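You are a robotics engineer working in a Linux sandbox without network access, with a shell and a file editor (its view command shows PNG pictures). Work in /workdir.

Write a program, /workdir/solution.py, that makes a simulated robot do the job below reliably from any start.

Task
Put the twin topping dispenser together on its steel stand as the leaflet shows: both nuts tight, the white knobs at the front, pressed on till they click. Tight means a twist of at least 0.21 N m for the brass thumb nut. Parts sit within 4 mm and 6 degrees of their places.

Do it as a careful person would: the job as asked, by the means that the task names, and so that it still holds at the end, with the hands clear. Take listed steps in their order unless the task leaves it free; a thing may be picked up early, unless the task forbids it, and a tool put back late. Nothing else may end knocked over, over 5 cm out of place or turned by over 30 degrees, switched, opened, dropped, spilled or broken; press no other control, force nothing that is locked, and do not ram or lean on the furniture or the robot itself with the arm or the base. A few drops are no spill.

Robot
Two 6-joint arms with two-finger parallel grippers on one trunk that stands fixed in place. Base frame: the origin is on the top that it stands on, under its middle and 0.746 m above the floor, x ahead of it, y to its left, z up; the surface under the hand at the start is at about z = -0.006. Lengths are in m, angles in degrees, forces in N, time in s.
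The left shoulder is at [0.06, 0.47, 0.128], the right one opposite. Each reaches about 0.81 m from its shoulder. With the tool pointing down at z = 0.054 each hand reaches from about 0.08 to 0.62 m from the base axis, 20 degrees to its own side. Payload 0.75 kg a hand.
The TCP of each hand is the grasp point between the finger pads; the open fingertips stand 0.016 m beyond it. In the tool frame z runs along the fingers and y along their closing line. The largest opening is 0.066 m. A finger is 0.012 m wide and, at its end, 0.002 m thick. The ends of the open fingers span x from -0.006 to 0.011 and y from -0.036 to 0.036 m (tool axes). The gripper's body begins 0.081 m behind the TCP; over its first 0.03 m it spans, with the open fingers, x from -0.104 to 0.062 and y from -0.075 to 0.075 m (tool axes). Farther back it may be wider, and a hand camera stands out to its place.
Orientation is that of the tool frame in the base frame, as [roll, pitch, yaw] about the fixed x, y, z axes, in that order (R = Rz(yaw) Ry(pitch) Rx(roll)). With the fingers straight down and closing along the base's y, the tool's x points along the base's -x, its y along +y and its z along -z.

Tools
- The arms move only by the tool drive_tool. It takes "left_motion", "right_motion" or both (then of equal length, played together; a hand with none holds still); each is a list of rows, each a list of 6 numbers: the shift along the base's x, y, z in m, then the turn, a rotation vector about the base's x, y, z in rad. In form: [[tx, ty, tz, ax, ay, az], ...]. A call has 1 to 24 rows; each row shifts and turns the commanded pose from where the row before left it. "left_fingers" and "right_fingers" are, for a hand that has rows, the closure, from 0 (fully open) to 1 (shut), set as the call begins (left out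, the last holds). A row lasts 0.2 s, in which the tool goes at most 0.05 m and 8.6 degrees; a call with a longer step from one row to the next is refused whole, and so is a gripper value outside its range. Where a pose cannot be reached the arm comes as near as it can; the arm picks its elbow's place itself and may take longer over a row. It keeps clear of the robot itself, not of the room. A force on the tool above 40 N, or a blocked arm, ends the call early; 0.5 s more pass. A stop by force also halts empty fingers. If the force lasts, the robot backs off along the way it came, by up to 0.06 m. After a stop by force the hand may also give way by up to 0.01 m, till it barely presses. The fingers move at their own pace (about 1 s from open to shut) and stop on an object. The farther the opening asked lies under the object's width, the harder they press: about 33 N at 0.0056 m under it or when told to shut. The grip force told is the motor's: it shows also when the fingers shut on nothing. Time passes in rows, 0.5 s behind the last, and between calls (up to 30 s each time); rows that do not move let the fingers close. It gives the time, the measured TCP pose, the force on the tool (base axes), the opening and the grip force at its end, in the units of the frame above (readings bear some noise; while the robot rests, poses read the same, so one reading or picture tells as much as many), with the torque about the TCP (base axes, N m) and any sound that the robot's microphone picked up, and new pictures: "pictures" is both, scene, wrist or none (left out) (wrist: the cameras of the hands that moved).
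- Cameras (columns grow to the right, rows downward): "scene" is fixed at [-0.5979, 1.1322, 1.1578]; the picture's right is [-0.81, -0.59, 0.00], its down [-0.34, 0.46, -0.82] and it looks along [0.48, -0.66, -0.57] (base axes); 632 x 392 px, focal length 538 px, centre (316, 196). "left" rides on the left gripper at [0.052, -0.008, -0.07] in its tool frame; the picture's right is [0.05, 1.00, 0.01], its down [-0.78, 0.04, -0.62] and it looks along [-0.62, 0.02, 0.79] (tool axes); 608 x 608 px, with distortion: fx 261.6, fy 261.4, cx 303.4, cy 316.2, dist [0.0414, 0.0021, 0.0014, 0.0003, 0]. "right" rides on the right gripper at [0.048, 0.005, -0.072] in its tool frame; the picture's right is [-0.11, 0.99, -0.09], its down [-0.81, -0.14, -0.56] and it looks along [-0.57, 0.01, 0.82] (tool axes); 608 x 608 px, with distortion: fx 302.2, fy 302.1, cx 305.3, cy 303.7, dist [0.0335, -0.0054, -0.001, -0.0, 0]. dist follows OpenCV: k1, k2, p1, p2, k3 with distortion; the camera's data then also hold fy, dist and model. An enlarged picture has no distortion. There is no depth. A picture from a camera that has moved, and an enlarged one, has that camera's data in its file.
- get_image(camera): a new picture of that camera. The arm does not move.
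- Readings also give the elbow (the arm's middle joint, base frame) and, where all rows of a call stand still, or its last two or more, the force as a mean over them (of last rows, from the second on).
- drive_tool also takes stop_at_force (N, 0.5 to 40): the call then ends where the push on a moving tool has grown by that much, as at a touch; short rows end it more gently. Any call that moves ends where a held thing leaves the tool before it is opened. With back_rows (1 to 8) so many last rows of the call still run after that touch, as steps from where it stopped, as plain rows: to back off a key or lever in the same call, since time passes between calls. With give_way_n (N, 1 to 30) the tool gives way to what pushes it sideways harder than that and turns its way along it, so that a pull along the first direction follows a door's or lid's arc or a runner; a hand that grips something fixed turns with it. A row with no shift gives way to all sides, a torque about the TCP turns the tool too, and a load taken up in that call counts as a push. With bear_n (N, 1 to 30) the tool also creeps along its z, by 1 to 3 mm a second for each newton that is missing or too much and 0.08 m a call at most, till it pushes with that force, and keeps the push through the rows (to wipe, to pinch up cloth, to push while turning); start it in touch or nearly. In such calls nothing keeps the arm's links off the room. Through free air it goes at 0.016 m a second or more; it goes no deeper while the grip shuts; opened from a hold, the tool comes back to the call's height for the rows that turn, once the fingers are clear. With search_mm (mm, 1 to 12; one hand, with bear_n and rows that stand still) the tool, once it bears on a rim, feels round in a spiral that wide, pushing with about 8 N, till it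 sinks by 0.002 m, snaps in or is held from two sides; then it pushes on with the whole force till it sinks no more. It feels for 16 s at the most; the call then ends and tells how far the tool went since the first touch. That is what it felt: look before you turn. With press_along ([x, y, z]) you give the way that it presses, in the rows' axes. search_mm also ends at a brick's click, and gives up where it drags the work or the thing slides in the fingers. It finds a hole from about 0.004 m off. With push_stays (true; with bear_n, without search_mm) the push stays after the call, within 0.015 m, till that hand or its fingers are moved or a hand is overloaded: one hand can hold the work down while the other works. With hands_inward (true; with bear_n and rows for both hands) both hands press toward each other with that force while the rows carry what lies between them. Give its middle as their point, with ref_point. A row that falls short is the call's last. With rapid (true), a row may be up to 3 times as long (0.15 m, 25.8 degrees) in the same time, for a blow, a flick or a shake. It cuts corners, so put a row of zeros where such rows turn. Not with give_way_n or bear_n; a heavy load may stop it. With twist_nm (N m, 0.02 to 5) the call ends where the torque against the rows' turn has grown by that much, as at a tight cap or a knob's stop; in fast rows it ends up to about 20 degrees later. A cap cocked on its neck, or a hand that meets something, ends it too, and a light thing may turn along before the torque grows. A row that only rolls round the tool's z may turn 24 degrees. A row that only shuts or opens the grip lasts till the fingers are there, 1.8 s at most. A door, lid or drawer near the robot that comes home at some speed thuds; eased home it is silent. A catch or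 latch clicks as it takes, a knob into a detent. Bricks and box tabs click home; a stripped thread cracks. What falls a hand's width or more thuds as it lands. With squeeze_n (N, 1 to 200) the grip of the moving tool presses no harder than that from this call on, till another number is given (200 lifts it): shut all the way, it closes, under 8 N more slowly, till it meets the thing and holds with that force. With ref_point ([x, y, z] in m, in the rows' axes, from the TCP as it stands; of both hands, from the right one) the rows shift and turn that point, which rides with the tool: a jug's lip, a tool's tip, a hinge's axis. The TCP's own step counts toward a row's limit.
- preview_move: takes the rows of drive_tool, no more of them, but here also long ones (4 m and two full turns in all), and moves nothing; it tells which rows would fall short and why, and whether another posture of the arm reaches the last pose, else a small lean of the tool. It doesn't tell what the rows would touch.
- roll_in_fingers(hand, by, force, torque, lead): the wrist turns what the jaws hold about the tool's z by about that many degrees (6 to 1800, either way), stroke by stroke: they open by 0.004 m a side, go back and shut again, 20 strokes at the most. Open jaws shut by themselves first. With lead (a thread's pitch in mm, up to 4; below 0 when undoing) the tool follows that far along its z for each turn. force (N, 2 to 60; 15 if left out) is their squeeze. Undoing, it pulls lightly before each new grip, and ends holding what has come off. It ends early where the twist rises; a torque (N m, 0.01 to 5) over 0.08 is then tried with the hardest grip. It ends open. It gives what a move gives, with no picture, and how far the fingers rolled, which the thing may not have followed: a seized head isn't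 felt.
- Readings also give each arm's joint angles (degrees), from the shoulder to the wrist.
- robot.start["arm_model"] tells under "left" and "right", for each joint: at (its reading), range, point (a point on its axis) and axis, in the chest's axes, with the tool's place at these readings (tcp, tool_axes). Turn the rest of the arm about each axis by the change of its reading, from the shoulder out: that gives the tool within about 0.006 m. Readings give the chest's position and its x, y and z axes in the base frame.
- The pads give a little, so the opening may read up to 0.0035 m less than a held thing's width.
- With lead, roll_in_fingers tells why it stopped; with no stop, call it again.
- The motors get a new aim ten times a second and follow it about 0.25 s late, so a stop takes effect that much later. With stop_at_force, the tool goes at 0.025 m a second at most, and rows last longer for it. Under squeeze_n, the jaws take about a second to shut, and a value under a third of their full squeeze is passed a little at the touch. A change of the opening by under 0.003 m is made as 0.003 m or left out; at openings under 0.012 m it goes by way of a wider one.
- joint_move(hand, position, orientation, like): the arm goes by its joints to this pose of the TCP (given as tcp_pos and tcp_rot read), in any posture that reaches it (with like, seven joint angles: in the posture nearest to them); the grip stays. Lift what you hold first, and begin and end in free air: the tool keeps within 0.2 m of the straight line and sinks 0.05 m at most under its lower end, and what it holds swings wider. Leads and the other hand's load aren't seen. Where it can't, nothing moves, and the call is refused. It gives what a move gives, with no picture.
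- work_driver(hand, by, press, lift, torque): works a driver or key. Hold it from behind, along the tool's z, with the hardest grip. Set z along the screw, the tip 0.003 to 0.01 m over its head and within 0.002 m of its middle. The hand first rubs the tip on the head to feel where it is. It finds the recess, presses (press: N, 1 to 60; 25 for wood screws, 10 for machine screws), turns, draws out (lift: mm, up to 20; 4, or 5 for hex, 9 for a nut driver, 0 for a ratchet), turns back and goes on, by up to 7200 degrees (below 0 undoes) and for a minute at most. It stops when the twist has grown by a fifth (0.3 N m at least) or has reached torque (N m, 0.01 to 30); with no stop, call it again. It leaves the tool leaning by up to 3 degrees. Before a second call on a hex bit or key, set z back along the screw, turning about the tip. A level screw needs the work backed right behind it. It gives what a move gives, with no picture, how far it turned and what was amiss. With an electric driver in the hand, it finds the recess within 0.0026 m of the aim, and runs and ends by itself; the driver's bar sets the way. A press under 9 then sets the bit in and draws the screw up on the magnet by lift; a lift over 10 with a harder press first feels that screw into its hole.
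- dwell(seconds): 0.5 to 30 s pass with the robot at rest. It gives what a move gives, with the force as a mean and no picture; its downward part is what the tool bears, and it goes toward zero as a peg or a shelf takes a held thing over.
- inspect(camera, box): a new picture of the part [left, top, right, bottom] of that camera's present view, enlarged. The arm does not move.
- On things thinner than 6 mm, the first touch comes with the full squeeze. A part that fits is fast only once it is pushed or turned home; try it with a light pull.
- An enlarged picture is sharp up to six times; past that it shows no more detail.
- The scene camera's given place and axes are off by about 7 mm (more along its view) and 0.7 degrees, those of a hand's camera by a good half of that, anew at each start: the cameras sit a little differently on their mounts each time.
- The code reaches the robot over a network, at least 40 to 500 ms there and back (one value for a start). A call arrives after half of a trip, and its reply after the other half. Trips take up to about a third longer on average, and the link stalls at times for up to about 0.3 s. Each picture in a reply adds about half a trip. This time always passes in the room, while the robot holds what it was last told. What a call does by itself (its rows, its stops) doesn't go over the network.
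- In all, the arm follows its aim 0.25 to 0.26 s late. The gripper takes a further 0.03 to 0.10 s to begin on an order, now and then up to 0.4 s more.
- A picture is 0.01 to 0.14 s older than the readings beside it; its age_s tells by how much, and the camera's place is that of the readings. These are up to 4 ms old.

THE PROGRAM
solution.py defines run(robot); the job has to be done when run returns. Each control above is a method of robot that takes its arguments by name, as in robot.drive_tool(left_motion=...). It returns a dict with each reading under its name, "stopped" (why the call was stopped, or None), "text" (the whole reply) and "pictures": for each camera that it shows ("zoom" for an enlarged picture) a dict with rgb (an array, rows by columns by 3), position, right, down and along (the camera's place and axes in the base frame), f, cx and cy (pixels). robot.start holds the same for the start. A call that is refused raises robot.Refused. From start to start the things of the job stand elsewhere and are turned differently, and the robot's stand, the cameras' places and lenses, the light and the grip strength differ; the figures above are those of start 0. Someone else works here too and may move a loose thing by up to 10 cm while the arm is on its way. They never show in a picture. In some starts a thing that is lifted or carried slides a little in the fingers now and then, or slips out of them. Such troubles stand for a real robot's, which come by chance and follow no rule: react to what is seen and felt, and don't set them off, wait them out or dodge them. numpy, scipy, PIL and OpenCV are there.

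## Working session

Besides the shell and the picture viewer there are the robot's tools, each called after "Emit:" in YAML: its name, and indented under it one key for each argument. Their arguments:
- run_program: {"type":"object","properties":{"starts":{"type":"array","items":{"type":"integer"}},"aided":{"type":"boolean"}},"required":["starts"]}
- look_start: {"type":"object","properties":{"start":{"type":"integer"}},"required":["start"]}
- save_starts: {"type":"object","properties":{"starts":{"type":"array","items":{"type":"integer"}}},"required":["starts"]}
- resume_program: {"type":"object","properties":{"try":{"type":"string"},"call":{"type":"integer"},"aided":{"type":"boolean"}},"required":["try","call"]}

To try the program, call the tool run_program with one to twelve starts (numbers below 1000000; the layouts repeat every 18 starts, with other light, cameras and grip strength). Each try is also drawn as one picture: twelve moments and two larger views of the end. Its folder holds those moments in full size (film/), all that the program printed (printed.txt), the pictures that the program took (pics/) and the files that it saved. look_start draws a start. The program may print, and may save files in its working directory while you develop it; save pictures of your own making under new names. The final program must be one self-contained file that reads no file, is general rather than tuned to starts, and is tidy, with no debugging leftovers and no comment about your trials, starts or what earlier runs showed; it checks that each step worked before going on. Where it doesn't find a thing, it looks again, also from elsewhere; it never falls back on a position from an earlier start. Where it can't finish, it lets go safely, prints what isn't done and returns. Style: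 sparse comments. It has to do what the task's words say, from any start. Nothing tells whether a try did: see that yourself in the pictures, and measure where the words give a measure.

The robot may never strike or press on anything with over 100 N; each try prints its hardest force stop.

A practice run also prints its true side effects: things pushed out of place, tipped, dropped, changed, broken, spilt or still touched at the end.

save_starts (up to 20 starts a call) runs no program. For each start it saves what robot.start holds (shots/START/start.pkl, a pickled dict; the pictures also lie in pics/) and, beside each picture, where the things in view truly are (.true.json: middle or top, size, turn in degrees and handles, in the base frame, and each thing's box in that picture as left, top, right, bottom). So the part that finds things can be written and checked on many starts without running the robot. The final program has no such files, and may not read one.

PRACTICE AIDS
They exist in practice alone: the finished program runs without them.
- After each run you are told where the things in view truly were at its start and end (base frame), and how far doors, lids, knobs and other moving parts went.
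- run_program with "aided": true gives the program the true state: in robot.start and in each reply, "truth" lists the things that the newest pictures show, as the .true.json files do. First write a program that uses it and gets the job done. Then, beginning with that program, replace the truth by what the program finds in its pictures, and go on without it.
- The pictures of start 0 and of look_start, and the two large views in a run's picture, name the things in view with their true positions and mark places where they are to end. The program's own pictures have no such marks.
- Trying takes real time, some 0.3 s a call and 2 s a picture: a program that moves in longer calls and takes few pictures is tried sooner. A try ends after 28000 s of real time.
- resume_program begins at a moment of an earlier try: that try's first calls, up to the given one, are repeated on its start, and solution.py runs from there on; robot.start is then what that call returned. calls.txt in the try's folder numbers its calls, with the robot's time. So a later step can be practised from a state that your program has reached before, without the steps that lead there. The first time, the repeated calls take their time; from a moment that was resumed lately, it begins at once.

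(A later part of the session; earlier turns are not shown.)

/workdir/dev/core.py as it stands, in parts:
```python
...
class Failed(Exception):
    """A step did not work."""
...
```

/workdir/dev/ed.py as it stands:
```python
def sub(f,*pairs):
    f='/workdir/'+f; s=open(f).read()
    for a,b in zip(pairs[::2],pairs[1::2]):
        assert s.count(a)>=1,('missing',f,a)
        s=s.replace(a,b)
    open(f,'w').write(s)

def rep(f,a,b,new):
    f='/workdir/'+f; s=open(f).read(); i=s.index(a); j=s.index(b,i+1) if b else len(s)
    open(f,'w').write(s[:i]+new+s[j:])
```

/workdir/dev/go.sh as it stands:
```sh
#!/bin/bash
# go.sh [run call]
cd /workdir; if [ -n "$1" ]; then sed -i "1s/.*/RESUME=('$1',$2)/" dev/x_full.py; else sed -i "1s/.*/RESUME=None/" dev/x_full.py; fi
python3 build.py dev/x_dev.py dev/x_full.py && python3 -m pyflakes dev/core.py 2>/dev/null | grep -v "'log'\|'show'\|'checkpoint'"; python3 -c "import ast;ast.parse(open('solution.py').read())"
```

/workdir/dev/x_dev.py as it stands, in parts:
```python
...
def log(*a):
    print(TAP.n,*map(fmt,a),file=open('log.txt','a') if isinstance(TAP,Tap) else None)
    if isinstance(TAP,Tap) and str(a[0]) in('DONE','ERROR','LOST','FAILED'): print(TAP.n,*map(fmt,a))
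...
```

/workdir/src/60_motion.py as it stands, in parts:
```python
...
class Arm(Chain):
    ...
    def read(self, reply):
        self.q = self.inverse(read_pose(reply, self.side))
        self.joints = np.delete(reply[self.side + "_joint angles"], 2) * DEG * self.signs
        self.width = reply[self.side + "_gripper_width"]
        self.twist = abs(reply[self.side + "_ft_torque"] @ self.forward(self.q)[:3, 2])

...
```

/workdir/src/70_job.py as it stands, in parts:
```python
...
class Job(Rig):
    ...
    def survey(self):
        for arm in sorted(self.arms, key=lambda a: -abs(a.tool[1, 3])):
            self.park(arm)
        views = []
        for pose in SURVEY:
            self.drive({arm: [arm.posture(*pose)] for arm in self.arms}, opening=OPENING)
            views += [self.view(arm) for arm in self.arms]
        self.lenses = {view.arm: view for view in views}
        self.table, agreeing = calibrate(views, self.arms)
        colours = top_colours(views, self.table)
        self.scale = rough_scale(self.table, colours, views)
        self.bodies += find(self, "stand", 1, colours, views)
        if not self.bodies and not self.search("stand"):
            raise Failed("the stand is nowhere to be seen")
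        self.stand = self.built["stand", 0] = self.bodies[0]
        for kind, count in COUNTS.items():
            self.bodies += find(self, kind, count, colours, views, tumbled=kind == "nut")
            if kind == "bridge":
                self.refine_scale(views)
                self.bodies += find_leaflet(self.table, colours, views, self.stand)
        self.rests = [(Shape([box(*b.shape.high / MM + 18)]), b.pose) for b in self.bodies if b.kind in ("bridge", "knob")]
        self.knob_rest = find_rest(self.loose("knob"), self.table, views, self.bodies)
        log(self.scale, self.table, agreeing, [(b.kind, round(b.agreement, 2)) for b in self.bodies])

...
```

```bash
cd /workdir && cat src/10_geom.py src/20_views.py src/35_robot.py
```

```text
"""Assembles the twin topping dispenser: dish, bridge, nuts, chutes, wheels, hoppers, knobs, lids."""
import collections
import contextlib
import copy
import functools
import itertools

import cv2
import numpy as np
from scipy.sparse import csr_matrix
from scipy.sparse.csgraph import dijkstra
from scipy.spatial import ConvexHull
from scipy.spatial.transform import Rotation

MM = 1e-3
DEG = np.pi / 180


class Failed(Exception):
    """A step did not work."""


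class Lost(Failed):
    """A body is not where it was thought to be."""

    def __init__(self, body, how):
        super().__init__(f"a {body.kind} {how}")
        self.body = body


# ---------------------------------------------------------------- poses

def shift(x=0.0, y=0.0, z=0.0):
    T = np.eye(4)
    T[:3, 3] = x, y, z
    return T


def turn(x=0.0, y=0.0, z=0.0):
    T = np.eye(4)
    T[:3, :3] = cv2.Rodrigues(np.array([x, y, z], float))[0]
    return T


def inv(T):
    out = np.eye(4)
    out[:3, :3] = T[:3, :3].T
    out[:3, 3] = -T[:3, 3] @ T[:3, :3]
    return out


def apply(T, points):
    return np.asarray(points) @ T[:3, :3].T + T[:3, 3]


def between(A, B):
    """Shift and rotation vector that lead from pose A to pose B."""
    return np.r_[B[:3, 3] - A[:3, 3], Rotation.from_matrix(B[:3, :3] @ A[:3, :3].T).as_rotvec()]


def stepped(T, step):
    out = turn(*step[3:6]) @ T
    out[:3, 3] = T[:3, 3] + step[:3]
    return out


def apart(A, B):
    step = between(A, B)
    return norm(step[:3]), norm(step[3:])


def heading(T):
    return np.arctan2(T[1, 0], T[0, 0])


def direction(bearing, rise):
    return np.array([np.cos(bearing) * np.cos(rise), np.sin(bearing) * np.cos(rise), np.sin(rise)])


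def norm(v):
    return np.sqrt(np.sum(np.square(v), axis=-1))


def unit(v):
    return v / np.maximum(norm(v), 1e-12)[..., None]


UP = np.array([0.0, 0.0, 1.0])
DOWN = turn(y=np.pi)


# ---------------------------------------------------------------- arm model

UPPER_ARM = np.array([0.0595, 0.0, 0.3])
FOREARM = 0.3
WRIST_TO_TCP = 0.1997
JOINT_LOW = np.array([-168, -98, 30, -168, 12, -168]) * DEG
JOINT_HIGH = np.array([168, 67, 170, 168, 122, 168]) * DEG
JOINT_MARGIN = np.array([6, 6, 12, 6, 7, 6]) * DEG
# spread of the joint offsets, of the camera's pose on its bracket and of the pose of the arm's foot
ERROR_SPREAD = np.r_[np.array([0.7, 0.7, 0.7, 2, 2, 4]) * DEG, np.repeat([4 * MM, 0.3 * DEG, 2 * MM, 0.2 * DEG], 3)]


def read_pose(reply, side):
    T = shift(*reply[side + "_tcp_pos"])
    T[:3, :3] = Rotation.from_euler("xyz", reply[side + "_tcp_rot"], degrees=True).as_matrix()
    return T


def camera_pose(picture):
    T = shift(*picture["position"])
    u, _, v = np.linalg.svd(np.array([picture["right"], picture["down"], picture["along"]]).T)
    T[:3, :3] = u @ v
    return T


class Chain:
    """Kinematics of one arm, with the errors of its joint readings and of its camera's place."""

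    def __init__(self, side, start):
        self.side = side
        model = start["arm_model"][side]
        self.shoulder = np.add(model["point"][1], start["chest position"])
        self.out = np.sign(self.shoulder[1])
        mirrored = np.sign(model["axis"][0][2])
        self.signs = np.array([mirrored, 1, 1, mirrored, 1, mirrored])
        self.bracket = inv(read_pose(start, side)) @ camera_pose(start["pictures"][side])
        self.set_errors(np.zeros(18))

    def set_errors(self, errors):
        self.errors, self.offsets = errors, errors[:6]
        self.mount = stepped(self.bracket, errors[6:12])
        self.foot = stepped(shift(*self.shoulder), errors[12:]) @ shift(*-self.shoulder)

    def actual(self, q):
        """Where the tool truly is at these joint readings."""
        return self.foot @ self.forward(q + self.offsets)

    def readings(self, T):
        """The joint readings at which the tool truly has this pose."""
        return self.inverse(inv(self.foot) @ T) - self.offsets

    def frames(self, q):
        upper = shift(*self.shoulder) @ turn(z=q[0]) @ turn(y=q[1])
        fore = upper @ shift(*UPPER_ARM) @ turn(y=q[2])
        wrist = fore @ shift(z=FOREARM) @ turn(z=q[3])
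        return upper, fore, wrist, wrist @ turn(y=q[4]) @ turn(z=q[5]) @ shift(z=WRIST_TO_TCP)

    def forward(self, q):
        return self.frames(q)[3]

    def jacobian(self, q, point):
        upper, fore, wrist, tool = (T[:3] for T in self.frames(q))
        axes = np.array([[0, 0, 1], upper[:, 1], fore[:, 1], fore[:, 2], wrist[:, 1], tool[:, 2]])
        pivots = np.array([upper[:, 3]] * 2 + [fore[:, 3]] + [wrist[:, 3]] * 3)
        return np.r_[np.cross(axes, point - pivots).T, axes.T]

    def inverse(self, T):
        """Joint angles for tool poses; the arm is stretched toward a pose that is too far."""
        w = T[..., :3, 3] - T[..., :3, 2] * WRIST_TO_TCP - self.shoulder
        length, kink = norm(UPPER_ARM), np.arctan2(UPPER_ARM[0], UPPER_ARM[2])
        bend = np.arccos(np.clip((norm(w) ** 2 - length ** 2 - FOREARM ** 2) / (2 * length * FOREARM), -1, 1))
        q0 = np.arctan2(w[..., 1], w[..., 0])
        q1 = (np.arctan2(norm(w[..., :2]), w[..., 2]) - kink
              - np.arctan2(FOREARM * np.sin(bend), length + FOREARM * np.cos(bend)))
        level = (T[..., 0, :3] + 1j * T[..., 1, :3]) * np.exp(-1j * q0)[..., None]
        pitched = (T[..., 2, :3] + 1j * level.real) * np.exp(-1j * (q1 + bend + kink))[..., None]
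        x, y, z = pitched.imag, level.imag, pitched.real
        return np.stack([q0, q1, bend + kink, np.arctan2(y[..., 2], x[..., 2]),
                         np.arccos(np.clip(z[..., 2], -1, 1)), np.arctan2(z[..., 1], -z[..., 0])], -1)

    def strain(self, T):
        """How awkward tool poses are for the arm; infinite where they are out of reach."""
        q = self.readings(T)
        leeway = np.minimum(q - JOINT_LOW, JOINT_HIGH - q)
        cost = 3 * np.exp(-leeway / JOINT_MARGIN).sum(-1) + norm(q[..., [3, 5]] / 2.5) ** 2
        return np.where(leeway.min(-1) > 2 * DEG, cost, np.inf)
# ---------------------------------------------------------------- pictures and self-calibration

TOP_X, TOP_Y = (-0.10, 0.76), (-0.64, 0.64)
CELL = 2 * MM


class View:
    """A hand camera's picture, with the state of both arms when it was taken."""

    def __init__(self, picture, arm, arms, reply):
        self.rgb = np.ascontiguousarray(picture["rgb"])
        self.size = np.array(self.rgb.shape[1::-1])
        self.focal = np.array([picture["f"], picture.get("fy", picture["f"])])
        self.centre = np.array([picture["cx"], picture["cy"]]) - 0.5
        self.dist = np.array(picture.get("dist", np.zeros(5)), float)
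        self.arm = arm
        self.joints = {a: a.inverse(read_pose(reply, a.side)) for a in arms}
        self.joints[arm] = arm.inverse(camera_pose(picture) @ inv(arm.bracket))
        self.widths = {a: reply[a.side + "_gripper_width"] for a in arms}
        self.tones = blur(32 * np.sqrt(self.rgb.astype(np.float32) + 20), 0.6)
        self.grain = 1.3 * float(np.median(norm(self.tones[::3, 2::3] - self.tones[::3, :-2:3]))) + 0.5
        self.field = None
        self.place()

    def place(self):
        self.tools = {a: a.actual(q) for a, q in self.joints.items()}
        self.pose = self.tools[self.arm] @ self.arm.mount
        self.fingers = robot_mask(self)
        self.links = [body for a in self.joints
                      for body in robot_bodies(a, self.joints[a], self.widths[a])[3 * (a is self.arm):]]

    def seen_from(self, pose):
        other = copy.copy(self)
        other.pose = pose
        return other

    @property
    def eye(self):
        return self.pose[:3, 3]

    def project(self, points):
        c = (points - self.eye) @ self.pose[:3, :3]
        depth = np.maximum(c[..., 2], 1e-3)
        x, y = c[..., 0] / depth, c[..., 1] / depth
        k1, k2, p1, p2, _ = self.dist
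        r2 = np.minimum(x * x + y * y, 4.5)
        gain = 1 + k1 * r2 + k2 * r2 * r2 + np.clip(2 * (p1 * y + p2 * x), -0.1, 0.1)
        return np.stack([x * gain + p2 * r2, y * gain + p1 * r2], -1) * self.focal + self.centre

    def shows(self, pixels, margin=0):
        return ((pixels >= margin) & (pixels <= self.size - 1 - margin)).all(-1)

    def pixel_size(self, point):
        return max((point - self.eye) @ self.pose[:3, 2], 0.02) / self.focal[0]


def sample(image, pixels):
    pixels = np.clip(pixels, -9999, 9999).astype(np.float32)
    return cv2.remap(image, pixels[..., 0], pixels[..., 1], cv2.INTER_LINEAR, borderMode=cv2.BORDER_REPLICATE)


def blur(image, sigma):
    return cv2.GaussianBlur(image, (0, 0), sigma)


def level_grid(z, cell=CELL, xs=TOP_X, ys=TOP_Y):
    x, y = np.meshgrid(np.arange(*xs, cell), np.arange(*ys, cell), indexing="ij")
    return np.stack([x, y, np.full_like(x, z)], -1)


def top_texture(view, table):
    """The table's faint pattern as seen from above, and where this view shows it."""
    grid = level_grid(table)
    pixels = view.project(grid)
    height, distance = view.eye[2] - table, norm(grid - view.eye)
    grey = np.log(view.rgb.astype(np.float32).mean(2) + 5)
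    flat = sample(blur(grey, max(0.3, 0.45 * CELL * view.focal[0] / height)), pixels)
    pattern = blur(flat, 0.8) - blur(flat, 2.5)
    usable = view.shows(pixels, 2) & (sample(view.fingers, pixels) == 0)
    usable &= (np.abs(pattern) < 0.06) & (height > 0.4 * distance) & (distance < 0.7)
    usable = cv2.erode(usable.astype(np.float32), np.ones((5, 5)))
    return pattern * usable, usable


def vertex_offset(before, peak, after):
    return 0.5 * (before - after) / np.minimum(before - 2 * peak + after, -1e-9)


def texture_matches(views, table, reach):
    """Pairs of rays from two views that meet at the same spot of the table."""
    half, stride = 11, 16
    textures = [top_texture(v, table) for v in views]
    cover = np.array([cv2.blur(usable, (2 * half + 1,) * 2)[::stride, ::stride] for _, usable in textures])
    grid, wide, matches = level_grid(table), half + reach, []
    for a, b in itertools.product(range(3, cover.shape[1] - 3), range(3, cover.shape[2] - 3)):
        row, col = a * stride, b * stride
        for i, j in itertools.combinations(np.flatnonzero(cover[:, a, b] > 0.85), 2):
            patch = textures[i][0][row - half:row + half + 1, col - half:col + half + 1]
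            field = textures[j][0][row - wide:row + wide + 1, col - wide:col + wide + 1]
            fit = cv2.matchTemplate(field, patch, cv2.TM_CCOEFF_NORMED)
            _, best, _, (u, v) = cv2.minMaxLoc(fit)
            if 0.66 < best < 0.9999 and 0 < min(u, v) and max(u, v) < 2 * reach:
                move = [v - reach + vertex_offset(*fit[v - 1:v + 2, u]), u - reach + vertex_offset(*fit[v, u - 1:u + 2]), 0]
                matches.append(np.r_[i, j, apply(inv(views[i].pose), grid[row, col]),
                                     apply(inv(views[j].pose), grid[row, col] + CELL * np.array(move))])
    return np.array(matches).reshape(-1, 8)


def calibration_step(views, arms, table, matches, scatter):
    poses = np.array([v.pose for v in views])
    effect = np.zeros((len(views), 6, 37))
    for i, v in enumerate(views):
        first = 18 * arms.index(v.arm)
        effect[i, :, first:first + 6] = v.arm.jacobian(v.joints[v.arm] + v.arm.offsets, v.eye)
        effect[i, :, first + 6:first + 12] = np.kron(np.eye(2), v.tools[v.arm][:3, :3])
        effect[i, :, first + 12:first + 18] = np.eye(6)
        effect[i, :3, first + 15:first + 18] = np.cross(np.eye(3), v.eye - v.arm.shoulder).T
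    effect[:, 2, 36] = -1
    gap, slope = 0, 0
    for k, sign in enumerate((1, -1)):
        i = matches[:, k].astype(int)
        ray = np.einsum("nab,nb->na", poses[i, :3, :3], matches[:, 2 + 3 * k:5 + 3 * k])
        ray *= ((table - poses[i, 2, 3]) / ray[:, 2])[:, None]
        slide = np.concatenate([np.tile(np.eye(2), (len(i), 1, 1)), -(ray[:, :2] / ray[:, 2:])[..., None]], 2)
        gap = gap + sign * (poses[i, :2, 3] + ray[:, :2])
        slope = slope + sign * np.concatenate([slide, np.cross(ray[:, None], slide)], 2) @ effect[i]
    weight = np.repeat(1 / (1 + (norm(gap) / scatter) ** 2) ** 2, 2) / max(scatter, 2 * MM) ** 2
    slope = slope.reshape(-1, 37)
    stiffness = np.r_[ERROR_SPREAD, ERROR_SPREAD, 0.02] ** -2
    state = np.r_[arms[0].errors, arms[1].errors, table]
    state -= np.linalg.solve(slope.T * weight @ slope + np.diag(stiffness),
                             slope.T @ (weight * gap.ravel()) + stiffness * state)
    arms[0].set_errors(state[:18])
    arms[1].set_errors(state[18:36])
    for v in views:
        v.place()
    return state[36], int((norm(gap) < MM).sum())


def calibrate(views, arms, table=0.0):
    """Finds the arms' errors and the table's height from the table's pattern; also counts the spots that agree."""
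    agreeing = 0
    for reach, scatters in ((30, (60, 30, 15, 8, 4, 2)), (12, (10, 4, 2, 1)), (3, (1, 1))):
        matches = texture_matches(views, table, reach)
        for scatter in scatters if len(matches) else ():
            table, agreeing = calibration_step(views, arms, table, matches, scatter * MM)
    return table, agreeing
FINGER = Shape([Solid(rectangle((-3, 6.3), (0, 2), 16), rectangle((-18, 26), (1, 19), -39)),
                Solid(rectangle((-18, 28), (1, 21), -39), rectangle((-21, 31), (1.5, 24), -48)),
                box((-21, 30), (1.5, 25), (-82, -48))])
PALM = Shape([box((-24, 28), 76, (-114, -80)), box((25, 66), 18, (-102, -76)), box(24, 28, (-215, -114)),
              box((-106, -20), 36, (-148, -100))])
LINK = Shape([box(28, 32, (-30, 325))])
FOOT = Shape([box((-200, 105), 108, (-10, 20)), rod(75, (20, 170))])
# where the robot will not take a hand
KEEP_OUT = Shape([rod(118, (-10, 94)), rod(62, (94, 140))])
POLE = Shape([rod(54, (-10, 40)), Solid(circle(48, 40), circle(38, 92)),
              Solid(rectangle((-25, 22), 22, 92), rectangle((-330, -130), 30, 800))])


def robot_bodies(arm, joints, width):
    """Shapes and poses of the fingers, the palm, the forearm and the upper arm."""
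    upper, fore, _, tool = (arm.foot @ T for T in arm.frames(joints + arm.offsets))
    return hand_bodies(tool, width) + [(LINK, fore), (LINK, upper)]


def hand_bodies(tool, width):
    return [(FINGER, tool @ shift(y=width / 2)), (FINGER, tool @ np.diag([1, -1, 1, 1]) @ shift(y=width / 2)), (PALM, tool)]


def robot_mask(view):
    """Where the camera's own fingers fill its picture."""
    mask = np.zeros(view.rgb.shape[:2], np.uint8)
    for shape, pose in hand_bodies(view.tools[view.arm], view.widths[view.arm])[:2]:
        points = apply(pose, shape.points)
        pixels = view.project(points[(points - view.eye) @ view.pose[:3, 2] > 0.01])
        cv2.fillConvexPoly(mask, cv2.convexHull(pixels.astype(np.int32)), 1)
    grow = 2 * int(0.014 * view.focal[0]) + 1
    return cv2.dilate(mask, np.ones((grow, grow), np.uint8))
```

```bash
cd /workdir && cat > /tmp/e.py <<'EOF'
exec(open('/workdir/dev/ed.py').read())
import re
s=open('/workdir/src/60_motion.py').read()
s=''.join(l for l in s.splitlines(True) if 'before = body.x if 0' not in l and 'log("anchor"' not in l)
open('/workdir/src/60_motion.py','w').write(s)
EOF
python3 /tmp/e.py; for d in runs/0{33,37,60,65}_start*; do grep -m1 "'stand'" $d/log.txt | cut -c1-40; done; cat src/45_find.py
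```

```text
35 1.07 -0.00561 3293 [('stand', 0.65), 
35 1.01 -0.00943 4111 [('stand', 0.6), (
35 1.01 -0.00432 5849 [('stand', 0.68), 
35 0.971 -0.00084 3265 [('stand', 0.61),
35 0.995 -0.00654 4046 [('stand', 0.67),
35 0.984 -0.00128 5176 [('stand', 0.65),
35 1.01 -0.002 4237 [('stand', 0.62), ('
35 1.06 -0.00298 2965 [('stand', 0.66), 
35 0.937 -0.00133 3343 [('stand', 0.59),
35 1.01 -0.00406 5742 [('stand', 0.68), 
35 0.983 -0.000952 5177 [('stand', 0.66)
35 1.01 -0.00754 3450 [('stand', 0.67), 
35 0.979 -0.00786 4302 [('stand', 0.61),
35 0.958 -0.00366 2100 [('stand', 0.62),
35 1.07 -0.00621 3321 [('stand', 0.63), 
35 0.974 -0.00929 3462 [('stand', 0.64),
35 0.925 -0.00494 6163 [('stand', 0.65),
35 0.952 -0.00885 2402 [('stand', 0.57),
37 1.01 -0.00238 4246 [('stand', 0.62), 
37 1.06 -0.00298 2969 [('stand', 0.67), 
37 0.937 -0.00161 3386 [('stand', 0.59),
37 0.991 -0.00715 2719 [('stand', 0.62),
37 1.08 -0.00286 2517 [('stand', 0.62), 
# ---------------------------------------------------------------- finding things on the table

COUNTS = {"bridge": 1, "dish": 1, "wheel": 2, "nut": 2, "knob": 2, "lid": 2, "chute": 2, "hopper": 2}
# brightness, redness and blueness against the table's, each with its spread
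COLOURS = {"table": ((0, 0, 0), (0.25, 0.04, 0.035)),
           "stand": ((0.45, 0.1, 0.08), (0.35, 0.09, 0.09)),
           "leaflet": ((0.3, 0.09, 0.05), (0.3, 0.09, 0.09)),
           "knob": ((0.55, 0.11, 0.08), (0.25, 0.09, 0.09)),
           "bridge": ((-0.4, -0.04, 0.4), (0.45, 0.15, 0.12)),
           "dish": ((-0.75, 0.09, 0.12), (0.45, 0.09, 0.09)),
           "lid": ((-0.6, 0.09, 0.12), (0.45, 0.09, 0.09)),
           "chute": ((-0.65, 0.05, 0.13), (0.45, 0.09, 0.09)),
           "hopper": ((-0.25, 0.05, 0.12), (0.3, 0.07, 0.07)),
           "wheel": ((-0.45, 1.05, 0.1), (0.5, 0.25, 0.22)),
           "nut": ((-0.3, 0.28, -0.8), (0.4, 0.22, 0.22))}
SURE, CLEAR = 0.36, 0.46
SCALES = np.arange(0.89, 1.135, 0.01).round(2)
REST_HEIGHTS = {"bridge": 11.4, "knob": 4.8}
# roll and pitch, in degrees, with which a part can lie on the table after a fall
TUMBLED = {"bridge": [(0, 0)], "knob": [(0, 0), (0, 90)], "nut": [(0, 90), (180, 0)],
           "chute": [(90, 0), (0, 90), (67.4, 0), (0, 71.6), (180, 0)], "hopper": [(91.9, 0), (0, 90), (0, 72)]}


def lying(shape, roll=0, pitch=0, height=0):
    """The pose of a shape that rests at a height, with its middle over the origin."""
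    T = turn(x=roll * DEG, y=pitch * DEG)
    return shift(*-apply(T, shape.middle)[:2], height - apply(T, shape.corners)[:, 2].min()) @ T


def top_colours(views, table):
    """The table and what lies on it, seen from above in the terms of COLOURS; not a number where no view shows it."""
    grid, layers = level_grid(table + 18 * MM), []
    for view in views:
        pixels = view.project(grid)
        seen = view.shows(pixels, 2) & (sample(view.fingers, pixels) == 0) & (view.eye[2] - table > 0.5 * norm(grid - view.eye))
        layer = np.log(sample(view.rgb, pixels).astype(np.float32) + 8)
        if seen.any():
            green = layer[seen] @ [-1, 2, -1]
            layer -= np.median(layer[seen][green >= np.quantile(green, 0.3)], 0)
        layers.append(np.where(seen[..., None], layer, np.nan))
    layers = np.sort(layers, 0)
    median = np.take_along_axis(layers, (np.isfinite(layers).sum(0, keepdims=True) - 1) // 2, 0)[0]
    colours = median @ np.array([[1 / 3, 1, 0], [1 / 3, -1, -1], [1 / 3, 0, 1]])
    colours[..., 0] = np.maximum(colours[..., 0], -0.9)
    return colours


def table_area(colours):
    bare = cv2.morphologyEx(np.uint8(norm(colours / COLOURS["table"][1]) < 2), cv2.MORPH_OPEN, np.ones((5, 5)))
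    patches = cv2.findContours(bare, cv2.RETR_EXTERNAL, cv2.CHAIN_APPROX_SIMPLE)[0]
    inner = [p for p in patches if cv2.contourArea(p) > 300 and np.abs(TOP_Y[0] + CELL * p[..., 0]).min() < 0.45]
    top = cv2.fillConvexPoly(np.zeros_like(bare), cv2.convexHull(np.concatenate(inner)), 1) if inner else bare
    return cv2.dilate(top, np.ones((15, 15)))


def likeness(colours, kind):
    own, table = (np.exp(-0.5 * norm((colours - COLOURS[k][0]) / COLOURS[k][1]) ** 2) for k in (kind, "table"))
    return np.nan_to_num(own / (own + table + 0.1)).astype(np.float32)


def stamp(image, corners, origin, value):
    """Fills the ground under these corners in a map of the table."""
    cells = np.round((corners[:, :2] - origin) / CELL).astype(np.int32)
    return cv2.fillConvexPoly(image, cv2.convexHull(cells[:, ::-1].copy()), value)


def spots(like, corners, count):
    """The places and headings where a map of likeness best has the shape of these corners."""
    corners = corners[corners[:, 2] < 0.045]
    half = int(norm(corners[:, :2]).max() / CELL) + 6
    best, headings = np.full(like.shape, -1.0), np.zeros(like.shape)
    for angle in np.arange(-90, 90, 3 if half > 38 else 15) * DEG:
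        inside = stamp(np.zeros((2 * half + 1,) * 2, np.float32), apply(turn(z=angle), corners), -half * CELL, 1)
        around = cv2.dilate(inside, np.ones((9, 9))) - inside
        score = cv2.filter2D(like, -1, inside / inside.sum() - 0.6 * around / around.sum(), borderType=cv2.BORDER_CONSTANT)
        best, headings = np.maximum(best, score), np.where(score > best, angle, headings)
    grid = level_grid(0)
    for _ in range(count):
        peak = np.unravel_index(best.argmax(), best.shape)
        if best[peak] < 0.12:
            return
        yield grid[peak][:2], headings[peak]
        best[norm(grid - grid[peak]) < 0.035] = -1


def edge_field(view):
    """The picture's edges as their doubled directions, spread over a few pixels."""
    if view.field is None:
        dx, dy = (cv2.Sobel(view.tones, cv2.CV_32F, *order, scale=0.25) for order in ((1, 0), (0, 1)))
        doubled = np.stack([(dx * dx - dy * dy).sum(2), 2 * (dx * dy).sum(2)], -1)
        slope = np.sqrt(norm(doubled))
        strength = np.maximum(slope - view.grain, 0)
        clearness = strength / (cv2.dilate(strength, np.ones((5, 5))) + 2 * view.grain + 4)
        view.field = blur(unit(doubled) * clearness[..., None], 1.0)
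    return view.field


def slide(body, views, reach):
    """Shifts a body over the table to where its outline best meets the edges, and tells how well."""
    steps = np.arange(-reach, reach + MM, 2 * MM)
    shifts = np.stack(np.meshgrid(steps, steps), -1).reshape(-1, 2).astype(np.float32)
    total, count = np.zeros(len(shifts)), 10
    for view in views:
        outline = Outline(view, body, gap=6)
        if outline:
            points = outline.points()[:, None]
            motion = (view.project(points + np.eye(3)[:2] * MM) - view.project(points)).astype(np.float32) / MM
            x, y = outline.across.T
            field = sample(edge_field(view), outline.pixels[:, None].astype(np.float32) + shifts @ motion)
            total += np.einsum("psk,kp->s", field, np.float32([x * x - y * y, 2 * x * y]))
            count += len(outline)
    body.pose = shift(*shifts[total.argmax()]) @ body.pose
    return total.max() / count


def headings_to_try(kind, shape, lie, guess):
    if kind in ("stand", "bridge", "dish"):
        return guess + np.arange(-5, 6) * DEG
    if abs(lie[2, :3] @ ROUND_ABOUT.get(kind, (0, 0, 0))) > 0.99:
        return [0]
    whole = np.pi if abs(lie[2, 2]) > 0.99 and kind != "wheel" else 2 * np.pi
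    return np.arange(0, whole, 5 * MM / norm(apply(lie, shape.corners)[:, :2]).max())


def best_fitting(trials, views, others, reach, rough_views=4):
    """The one of these roughly placed bodies that the views bear out best."""
    def fitted(body):
        if views:
            fit({body: LYING}, views, others, 2 * MM, 0.5 * MM)
            body.agreement = agreement(body, views, others)
        return body.agreement

    level = trials[0].pose[2, 3]
    best = max(sorted(trials, key=lambda body: -slide(body, views[:rough_views], reach))[:4], key=fitted)
    twins = [Body(best.kind, best.shape, stepped(best.pose, np.r_[0, 0, level - best.pose[2, 3], 0, 0, angle * MM / best.shape.radius]))
             for angle in range(-2, 3)]
    twin = max(twins, key=lambda body: slide(body, views, 0.012))
    return twin if fitted(twin) > best.agreement else best


def candidates(kind, shape, lie, like, count, views, others):
    """Bodies that lie this way, fitted at the likeliest spots till so many are clearly seen."""
    clear = []
    for place, guess in spots(like, apply(lie, shape.corners), 12):
        if len(clear) < count and all(norm(place - b.middle[:2]) > 0.75 * shape.radius for b in clear):
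            trials = [Body(kind, shape, shift(*place) @ turn(z=angle) @ lie) for angle in headings_to_try(kind, shape, lie, guess)]
            near = best_views(trials[0], views, others + clear, 7)
            body = best_fitting(trials, near, others + clear, np.clip(shape.radius / 3, 0.014, 0.04))
            if near and all(norm(body.middle - b.middle) > 0.025 for b in others + clear):
                clear += [body] * int(body.agreement > CLEAR)
                yield body


def try_tilted(body, views, others):
    """Takes a body to lean on something if it then fits clearly better."""
    twin, pivot = copy.copy(body), shift(*body.middle)
    tilts = [turn(*rise / body.shape.radius * direction(bearing * DEG, 0)) for rise in (0.01, 0.02, 0.03) for bearing in range(0, 360, 45)]
    refit(twin, [pivot @ tilt @ inv(pivot) @ body.pose for tilt in tilts], views, others)
    twin.agreement = agreement(twin, views, others)
    if twin.agreement > max(CLEAR, body.agreement + 0.08):
        body.pose, body.agreement = twin.pose, twin.agreement


def find(rig, kind, count, colours, views, tumbled=False):
    """Up to so many bodies of a kind that are not known yet."""
    shape, like = shape_of(kind, rig.scale), likeness(colours, kind) * table_area(colours)
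    for taken, pose in rig.fixtures + [(b.shape, b.placed) for b in rig.bodies]:
        corners = apply(pose, taken.corners)
        if corners[:, 2].min() < rig.table + 0.045:
            stamp(like, corners[corners[:, 2] < rig.table + 0.045], (TOP_X[0], TOP_Y[0]), 0)
    ways = [(0, 0, REST_HEIGHTS.get(kind, 0) * MM * rig.scale)] + TUMBLED.get(kind, []) * tumbled
    options = [body for way in ways
               for body in candidates(kind, shape, shift(z=rig.table) @ lying(shape, *way), like, count, views, rig.bodies)]
    options.sort(key=lambda body: -body.agreement)
    if tumbled and options and options[0].agreement < CLEAR:
        for body in options[:4]:
            try_tilted(body, best_views(body, views, rig.bodies, 7), rig.bodies)
    log("rated", kind, [(round(b.agreement, 2), fmt(b.middle), round(b.pose[2, 2], 2)) for b in options[:4]]) if tumbled and kind != "nut" else None
    found = []
    for body in sorted(options, key=lambda b: -b.agreement - 0.03 * (b.pose[2, 2] > 0.99)):
        if body.agreement > SURE and all(norm(body.middle - b.middle) > max(0.75 * shape.radius, 0.025) for b in found):
            found.append(body)
    return found[:count]


def bored_end(knob, view):
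    """Toward which end of its x a knob is open, told by whether the end in view has a dark middle."""
    end = np.sign(apply(inv(knob.pose), view.eye)[0])
    rings = apply(ALONG_X, np.array([circle(radius, 13 * end) for radius in (3, 11.5)]) * knob.shape.high[0] / 13)
    middle, rim = np.median(sample(view.rgb, view.project(apply(knob.pose, rings))).mean(2), 1)
    log("bore", middle / rim, end)
    return end if middle < 0.88 * rim else -end


def rough_scale(table, colours, views):
    """The scale that the dispenser's parts share."""
    scores = np.zeros(len(SCALES))
    for kind in ("stand", "bridge"):
        shape = shape_of(kind, 1.0)
        for place, guess in spots(likeness(colours, kind), shape.corners, 1):
            level = shift(*place, table + REST_HEIGHTS.get(kind, 0) * MM)
            trials = [Body(kind, shape, level @ turn(z=angle)) for angle in guess + np.arange(-5, 6) * DEG]
            near = best_views(trials[0], views, [], 4)
            pose = max(trials, key=lambda body: slide(body, near, 0.036)).pose
            scores += [slide(Body(kind, shape_of(kind, scale), pose), near, 0.036) for scale in SCALES]
    return SCALES[scores.argmax()]


def find_leaflet(table, colours, views, stand):
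    """The board with the leaflet, found by the long white edge at its foot."""
    white = stamp(likeness(colours, "leaflet"), apply(stand.pose, 1.1 * stand.shape.corners), (TOP_X[0], TOP_Y[0]), 0)
    edges = np.maximum(white - np.roll(white, 6, 0), 0) * (level_grid(0)[..., 0] > 0.3)
    for place, guess in spots(edges * table_area(colours), Shape([box(6, 205, 1)]).corners, 1):
        trials = [Body("leaflet", shape_of("leaflet", scale), shift(*place, table) @ turn(z=guess + angle) @ shift(0.085 * scale))
                  for scale in SCALES for angle in np.linspace(-1.5, 1.5, 4) * DEG]
        near = best_views(trials[len(trials) // 2], views, [], 7)
        yield best_fitting(trials, near, [], 0.024, len(near))


def find_rest(knobs, table, views, others):
    """The wooden rest on which the knobs lie, across it or lengthwise."""
    trials = [Body("rest", shape_of("rest", scale), shift(*knob.pose[:2, 3], table)
                   @ turn(z=heading(knob.pose) + (quarter + angle) * DEG) @ shift(0.036 * scale))
              for knob in knobs[:1] for quarter in range(0, 360, 90) for angle in range(-12, 13, 4) for scale in SCALES[3:-5:2]]
    if trials:
        return best_fitting(trials, best_views(knobs[0], views, others, 7), others, 0.01)


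def growth(bodies, views, others):
    """By what factor the pictures show these bodies larger than their shapes."""
    moment, weight = 0.0, 1e-9
    for body, view in itertools.product(bodies, views):
        outline = Outline(view, body, others)
        if outline:
            miss, trust = outline.search(5).misses(2)
            effect = np.sum(outline.gradients() * (outline.points() - body.pose[:3, 3]), 1)
            moment, weight = moment + trust @ (effect * miss), weight + trust @ effect ** 2
    return 1 + moment / weight
```

```bash
cd /workdir && cat > /tmp/e.py <<'EOF'
exec(open('/workdir/dev/ed.py').read())
sub('src/20_views.py','''    """Finds the arms' errors and the table's height from the table's pattern; also counts the spots that agree."""''','''    """Finds the arms' errors from the table's pattern, and tells the table's height."""''',
'''    return table, agreeing
''','''    log("agreeing", agreeing)
    if agreeing < 150:
        raise Failed("the cameras could not be calibrated")
    return table
''')
sub('src/70_job.py','self.table, agreeing = calibrate','self.table = calibrate','log(self.scale, self.table, agreeing,','log(self.scale, self.table,')
EOF
python3 /tmp/e.py; grep -n "calibrate(" dev/*.py | grep -v "core.py\|final.py" | head; dev/go.sh; df -h /workdir | tail -1; du -sh runs; free -m
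```

```text
dev/data.py:15:        z,n=calibrate(V[:22],rig.arms); pickle.dump((z,n,[a.errors for a in rig.arms]),open(d+'/cal.pkl','wb'))
dev/data0.py:15:        t=time.time(); z,n=calibrate(sl,arms); print(round(z*1e3,2),n,round(time.time()-t,1))
/dev/vda        252G   13G   69G  16% /
12G	runs
               total        used        free      shared  buff/cache   available
Mem:            3984         377        3298          13         563        3607
Swap:              0           0           0
```

Emit:
run_program:
  starts: [108,109,110,111,112,113]

```text
start 108: the program ran to its end; ended at 2335 s after 1126 calls; force stops 0; side effects: none; picture: runs/067_start108/film.png
truly, at the start (base frame, m): spill dish middle [0.198, -0.482, 0.005], turned -87.0 degrees; dispenser bridge middle [0.199, -0.047, 0.009], turned 95.0 degrees; topping chute middle [0.219, 0.401, 0.023], turned -151.0 degrees; paddle wheel middle [0.247, 0.307, 0.016], turned -50.0 degrees; topping hopper middle [0.464, 0.274, 0.061], turned -59.0 degrees; hopper lid middle [0.421, 0.395, 0.009], turned 61.0 degrees; topping chute middle [0.2, -0.253, 0.023], turned 165.0 degrees; paddle wheel middle [0.437, -0.245, 0.016], turned -74.0 degrees; topping hopper middle [0.549, 0.019, 0.061], turned -171.0 degrees; hopper lid middle [0.424, -0.492, 0.009], turned -27.0 degrees; brass thumb nut middle [0.196, 0.167, 0.002], turned -92.0 degrees; paddle knob middle [0.133, 0.293, 0.018], turned -130.0 degrees; brass thumb nut middle [0.342, -0.26, 0.002], turned -88.0 degrees; paddle knob middle [0.092, 0.229, 0.017], turned 55.0 degrees; leaflet middle [0.663, -0.335, 0.134], turned -84.0 degrees; knob rest middle [0.115, 0.259, -0.001], turned -119.0 degrees
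truly, at the end (base frame, m): spill dish middle [0.359, -0.049, 0.019], turned 95.0 degrees; dispenser bridge middle [0.359, -0.048, 0.111], turned 95.0 degrees; topping chute middle [0.354, 0.005, 0.119], turned -85.0 degrees; topping hopper middle [0.363, -0.102, 0.204], turned 93.0 degrees; hopper lid middle [0.354, 0.006, 0.278], turned -85.0 degrees; topping chute middle [0.363, -0.102, 0.119], turned -87.0 degrees; topping hopper middle [0.354, 0.005, 0.204], turned -85.0 degrees; hopper lid middle [0.364, -0.102, 0.278], turned -88.0 degrees; brass thumb nut middle [0.348, 0.087, 0.124], turned -77.0 degrees; paddle knob middle [0.316, -0.103, 0.146], turned -89.0 degrees; brass thumb nut middle [0.371, -0.181, 0.124], turned 139.0 degrees; paddle knob middle [0.306, 0.0, 0.146], turned -85.0 degrees; knob rest middle [0.114, 0.259, -0.001], turned -119.0 degrees; leaflet middle [0.663, -0.335, 0.134], turned -84.0 degrees
311 FAILED a nut has been moved
1126 DONE The dispenser is put together.

start 109: the program ran to its end; ended at 2183 s after 1019 calls; force stops 0; side effects: none; picture: runs/067_start109/film.png
truly, at the start (base frame, m): spill dish middle [0.148, -0.291, 0.0], turned -80.0 degrees; dispenser bridge middle [0.261, 0.046, 0.006], turned 99.0 degrees; topping chute middle [0.033, 0.266, 0.017], turned -104.0 degrees; paddle wheel middle [0.356, 0.422, 0.01], turned -71.0 degrees; topping hopper middle [0.559, 0.331, 0.053], turned -73.0 degrees; hopper lid middle [0.544, 0.131, 0.004], turned 153.0 degrees; topping chute middle [0.491, -0.177, 0.017], turned 124.0 degrees; paddle wheel middle [0.327, -0.232, 0.01], turned -55.0 degrees; topping hopper middle [0.522, -0.327, 0.053], turned 134.0 degrees; hopper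 lid middle [0.502, -0.041, 0.004], turned 15.0 degrees; brass thumb nut middle [0.293, 0.282, -0.002], turned -86.0 degrees; paddle knob middle [0.238, 0.445, 0.012], turned -88.0 degrees; brass thumb nut middle [0.144, 0.001, -0.002], turned -12.0 degrees; paddle knob middle [0.244, 0.372, 0.012], turned 92.0 degrees; dispenser stand middle [0.374, 0.061, 0.053], turned -85.0 degrees; bridge rest middle [0.249, 0.049, -0.004], turned -85.0 degrees
truly, at the end (base frame, m): spill dish middle [0.373, 0.061, 0.013], turned 95.0 degrees; dispenser bridge middle [0.374, 0.06, 0.1], turned 95.0 degrees; topping chute middle [0.37, 0.111, 0.107], turned -85.0 degrees; topping hopper middle [0.37, 0.111, 0.187], turned -85.0 degrees; hopper lid middle [0.37, 0.111, 0.256], turned 94.0 degrees; topping chute middle [0.379, 0.01, 0.107], turned -85.0 degrees; topping hopper middle [0.379, 0.01, 0.187], turned 95.0 degrees; hopper lid middle [0.379, 0.009, 0.256], turned -85.0 degrees; brass thumb nut middle [0.362, 0.186, 0.112], turned -70.0 degrees; paddle knob middle [0.335, 0.005, 0.132], turned -85.0 degrees; brass thumb nut middle [0.386, -0.065, 0.112], turned -82.0 degrees; paddle knob middle [0.326, 0.108, 0.132], turned -85.0 degrees; knob rest middle [0.241, 0.408, -0.005], turned -85.0 degrees; wooden n letter middle [0.341, -0.789, 0.033], turned -85.0 degrees; wooden r letter middle [0.432, -0.781, 0.033], turned 95.0 degrees
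1019 DONE The dispenser is put together.

start 110: the program ran to its end; ended at 7722 s after 2125 calls; force stops 0; side effects: none; picture: runs/067_start110/film.png
truly, at the start (base frame, m): spill dish middle [0.23, -0.295, 0.002], turned -73.0 degrees; dispenser bridge middle [0.167, 0.036, 0.008], turned 89.0 degrees; topping chute middle [0.299, 0.213, 0.019], turned -56.0 degrees; paddle wheel middle [0.187, 0.314, 0.013], turned -101.0 degrees; topping hopper middle [0.436, 0.23, 0.055], turned 166.0 degrees; hopper lid middle [0.297, 0.455, 0.006], turned -61.0 degrees; topping chute middle [0.05, -0.272, 0.019], turned -132.0 degrees; paddle wheel middle [0.424, -0.25, 0.013], turned -85.0 degrees; topping hopper middle [0.46, 0.013, 0.055], turned 102.0 degrees; hopper lid middle [0.435, -0.451, 0.006], turned -174.0 degrees; brass thumb nut middle [0.077, 0.121, 0.0], turned -111.0 degrees; paddle knob middle [0.03, 0.309, 0.014], turned 104.0 degrees; brass thumb nut middle [0.273, -0.21, 0.0], turned -78.0 degrees; paddle knob middle [0.047, 0.242, 0.014], turned -68.0 degrees; leaflet middle [0.615, -0.273, 0.115], turned -81.0 degrees
truly, at the end (base frame, m): 
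rt
    return self.built[below, 0 if below in ("stand", "bridge") else side]
           ~~~~~~~~~~^^^^^^^^^^^^^^^^^^^^^^^^^^^^^^^^^^^^^^^^^^^^^^^^^^^^
KeyError: ('hopper', 1)

1729 FAILED 1760, in plan
    seats = [self.seat(body.kind, side) @ T for T in same_poses(body.kind)]
             ~~~~~~~~~^^^^^^^^^^^^^^^^^
  File "solution.py", line 1753, in seat
    return self.support(kind, side).placed @ shift(*place * MM * self.scale)
           ~~~~~~~~~~~~^^^^^^^^^^^^
  File "solution.py", line 1749, in support
    return self.built[below, 0 if below in ("stand", "bridge") else side]
           ~~~~~~~~~~^^^^^^^^^^^^^^^^^^^^^^^^^^^^^^^^^^^^^^^^^^^^^^^^^^^^
KeyError: ('hopper', 1)

1861 FAILED 1760, in plan
    seats = [self.seat(body.kind, side) @ T for T in same_poses(body.kind)]
             ~~~~~~~~~^^^^^^^^^^^^^^^^^
  File "solution.py", line 1753, in seat
    return self.support(kind, side).placed @ shift(*place * MM * self.scale)
           ~~~~~~~~~~~~^^^^^^^^^^^^
  File "solution.py", line 1749, in support
    return self.built[below, 0 if below in ("stand", "bridge") else side]
           ~~~~~~~~~~^^^^^^^^^^^^^^^^^^^^^^^^^^^^^^^^^^^^^^^^^^^^^^^^^^^^
KeyError: ('hopper', 1)

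1993 FAILED 1760, in plan
    seats = [self.seat(body.kind, side) @ T for T in same_poses(body.kind)]
             ~~~~~~~~~^^^^^^^^^^^^^^^^^
  File "solution.py", line 1753, in seat
    return self.support(kind, side).placed @ shift(*place * MM * self.scale)
           ~~~~~~~~~~~~^^^^^^^^^^^^
  File "solution.py", line 1749, in support
    return self.built[below, 0 if below in ("stand", "bridge") else side]
           ~~~~~~~~~~^^^^^^^^^^^^^^^^^^^^^^^^^^^^^^^^^^^^^^^^^^^^^^^^^^^^
KeyError: ('hopper', 1)

2125 FAILED 1760, in plan
    seats = [self.seat(body.kind, side) @ T for T in same_poses(body.kind)]
             ~~~~~~~~~^^^^^^^^^^^^^^^^^
  File "solution.py", line 1753, in seat
    return self.support(kind, side).placed @ shift(*place * MM * self.scale)
           ~~~~~~~~~~~~^^^^^^^^^^^^
  File "solution.py", line 1749, in support
    return self.built[below, 0 if below in ("stand", "bridge") else side]
           ~~~~~~~~~~^^^^^^^^^^^^^^^^^^^^^^^^^^^^^^^^^^^^^^^^^^^^^^^^^^^^
KeyError: ('hopper', 1)

2125 ERROR :
  File "solution.py", line 2310, in run
    job.assemble(); job.withdraw(); log('DONE',job.report())
    ~~~~~~~~~~~~^^
  File "solution.py", line 2196, in assemble
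    raise Failed(trouble or f"too many tries with a {due}")
<run_path>.Failed: ('hopper', 1)

start 111: the program ran to its end; ended at 1811 s after 986 calls; force stops 0; side effects: none; picture: runs/067_start111/film.png
truly, at the start (base frame, m): spill dish middle [0.157, -0.207, 0.009], turned -178.0 degrees; dispenser bridge middle [0.268, 0.043, 0.015], turned 88.0 degrees; topping chute middle [0.516, 0.027, 0.028], turned 52.0 degrees; paddle wheel middle [0.519, 0.368, 0.02], turned -125.0 degrees; topping hopper middle [0.558, 0.206, 0.066], turned 25.0 degrees; hopper lid middle [0.432, 0.256, 0.014], turned 144.0 degrees; topping chute middle [0.237, -0.32, 0.028], turned -113.0 degrees; paddle wheel middle [0.336, -0.342, 0.02], turned -112.0 degrees; topping hopper middle [0.421, -0.208, 0.066], turned 101.0 degrees; hopper lid middle [0.442, -0.37, 0.014], turned 173.0 degrees; brass thumb nut middle [0.177, 0.153, 0.007], turned 79.0 degrees; brass thumb nut middle [0.133, -0.003, 0.007], turned 32.0 degrees; paddle knob middle [0.183, 0.261, 0.021], turned 78.0 degrees; bridge rest middle [0.268, 0.043, 0.005], turned -92.0 degrees; dispenser stand middle [0.39, 0.029, 0.066], turned -93.0 degrees; knob rest middle [0.191, 0.296, 0.003], turned -102.0 degrees
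truly, at the end (base frame, m): spill dish middle [0.391, 0.029, 0.023], turned -93.0 degrees; dispenser bridge middle [0.389, 0.03, 0.116], turned 87.0 degrees; topping chute middle [0.392, 0.084, 0.124], turned 87.0 degrees; topping hopper middle [0.392, 0.084, 0.209], turned 88.0 degrees; hopper lid middle [0.392, 0.085, 0.283], turned -92.0 degrees; topping chute middle [0.386, -0.024, 0.124], turned -92.0 degrees; topping hopper middle [0.386, -0.024, 0.209], turned 88.0 degrees; hopper lid middle [0.386, -0.025, 0.283], turned -92.0 degrees; brass thumb nut middle [0.397, 0.163, 0.129], turned 65.0 degrees; paddle knob middle [0.339, -0.024, 0.151], turned -91.0 degrees; brass thumb nut middle [0.382, -0.106, 0.129], turned -4.0 degrees; paddle knob middle [0.345, 0.086, 0.151], turned -93.0 degrees; knob rest middle [0.191, 0.296, 0.003], turned -102.0 degrees; leaflet middle [0.626, -0.346, 0.131], turned -96.0 degrees; wooden r letter middle [0.294, -0.812, 0.037], turned 85.0 degrees; wooden n letter middle [0.213, -0.805, 0.037], turned -95.0 degrees
448 FAILED a chute has been moved
986 DONE The dispenser is put together.

start 112: the program ran to its end; ended at 2327 s after 1166 calls; force stops 0; side effects: none; picture: runs/067_start112/film.png
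truly, at the start (base frame, m): spill dish middle [0.11, -0.31, 0.007], turned -41.0 degrees; dispenser bridge middle [0.267, 0.078, 0.014], turned 94.0 degrees; topping chute middle [0.496, 0.39, 0.024], turned -133.0 degrees; paddle wheel middle [0.41, 0.451, 0.017], turned -93.0 degrees; topping hopper middle [0.515, 0.515, 0.06], turned 93.0 degrees; hopper lid middle [0.291, 0.543, 0.011], turned 9.0 degrees; topping chute middle [0.291, -0.347, 0.024], turned 23.0 degrees; paddle wheel middle [0.338, -0.254, 0.017], turned -87.0 degrees; topping hopper middle [0.491, -0.214, 0.06], turned -44.0 degrees; hopper lid middle [0.476, -0.351, 0.011], turned -67.0 degrees; brass thumb nut middle [0.267, 0.306, 0.005], turned -77.0 degrees; brass thumb nut middle [0.246, -0.107, 0.005], turned 99.0 degrees; paddle knob middle [0.152, 0.254, 0.019], turned -33.0 degrees; bridge rest middle [0.267, 0.078, 0.003], turned -86.0 degrees; dispenser stand middle [0.385, 0.073, 0.06], turned -90.0 degrees; leaflet middle [0.674, -0.283, 0.127], turned -89.0 degrees
truly, at the end (base frame, m): spill dish middle [0.372, 0.069, 0.02], turned 84.0 degrees; dispenser bridge middle [0.372, 0.067, 0.107], turned 84.0 degrees; topping chute middle [0.377, 0.118, 0.114], turned 84.0 degrees; topping hopper middle [0.377, 0.118, 0.195], turned 84.0 degrees; hopper lid middle [0.377, 0.117, 0.264], turned 84.0 degrees; topping chute middle [0.367, 0.017, 0.114], turned 84.0 degrees; topping hopper middle [0.367, 0.017, 0.195], turned -96.0 degrees; hopper lid middle [0.367, 0.016, 0.264], turned -96.0 degrees; brass thumb nut middle [0.385, 0.194, 0.119], turned -100.0 degrees; paddle knob middle [0.333, 0.123, 0.14], turned -96.0 degrees; brass thumb nut middle [0.358, -0.058, 0.12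], turned 49.0 degrees; paddle knob middle [0.322, 0.023, 0.14], turned 83.0 degrees; knob rest middle [0.172, 0.28, 0.001], turned -121.0 degrees; wooden n letter middle [0.288, -0.777, 0.035], turned -90.0 degrees; wooden r letter middle [0.37, -0.776, 0.035], turned 90.0 degrees; leaflet middle [0.674, -0.283, 0.127], turned -89.0 degrees
891 FAILED a knob has been moved
1166 DONE Not done: a nut does not get tight

start 113: the program ran to its end; ended at 2361 s after 1034 calls; force stops 0; side effects: none; picture: runs/067_start113/film.png
truly, at the start (base frame, m): spill dish middle [0.077, -0.305, 0.009], turned 161.0 degrees; dispenser bridge middle [0.133, 0.01, 0.016], turned 90.0 degrees; topping chute middle [0.252, 0.461, 0.026], turned 161.0 degrees; paddle wheel middle [0.294, 0.321, 0.019], turned -71.0 degrees; topping hopper middle [0.49, 0.115, 0.061], turned -109.0 degrees; hopper lid middle [0.448, 0.307, 0.013], turned -100.0 degrees; topping chute middle [0.121, -0.232, 0.026], turned -127.0 degrees; paddle wheel middle [0.219, -0.322, 0.019], turned -100.0 degrees; topping hopper middle [0.262, -0.186, 0.061], turned -83.0 degrees; hopper lid middle [0.37, -0.249, 0.013], turned -123.0 degrees; brass thumb nut middle [0.189, 0.259, 0.008], turned -111.0 degrees; paddle knob middle [0.136, 0.292, 0.022], turned 104.0 degrees; brass thumb nut middle [0.193, -0.121, 0.008], turned -93.0 degrees; paddle knob middle [0.135, 0.218, 0.021], turned 97.0 degrees; dispenser stand middle [0.308, 0.039, 0.061], turned -85.0 degrees; bridge rest middle [0.141, 0.02, 0.006], turned -93.0 degrees
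truly, at the end (base frame, m): spill dish middle [0.308, 0.04, 0.022], turned 94.0 degrees; dispenser bridge middle [0.309, 0.038, 0.106], turned 94.0 degrees; topping chute middle [0.305, 0.087, 0.113], turned 93.0 degrees; topping hopper middle [0.305, 0.087, 0.19], turned -87.0 degrees; hopper lid middle [0.306, 0.087, 0.256], turned -87.0 degrees; topping chute middle [0.313, -0.01, 0.113], turned -86.0 degrees; topping hopper middle [0.313, -0.009, 0.19], turned -86.0 degrees; hopper lid middle [0.314, -0.009, 0.256], turned -86.0 degrees; brass thumb nut middle [0.299, 0.16, 0.117], turned -93.0 degrees; paddle knob middle [0.27, -0.013, 0.137], turned -85.0 degrees; brass thumb nut middle [0.318, -0.082, 0.117], turned -153.0 degrees; paddle knob middle [0.261, 0.085, 0.137], turned -87.0 degrees; leaflet middle [0.574, -0.292, 0.13], turned -91.0 degrees; knob rest middle [0.136, 0.254, 0.004], turned -91.0 degrees; wooden g letter middle [0.339, -0.808, 0.037], turned -91.0 degrees; wooden r letter middle [0.26, -0.807, 0.037], turned 89.0 degrees
1034 DONE The dispenser is put together.
```

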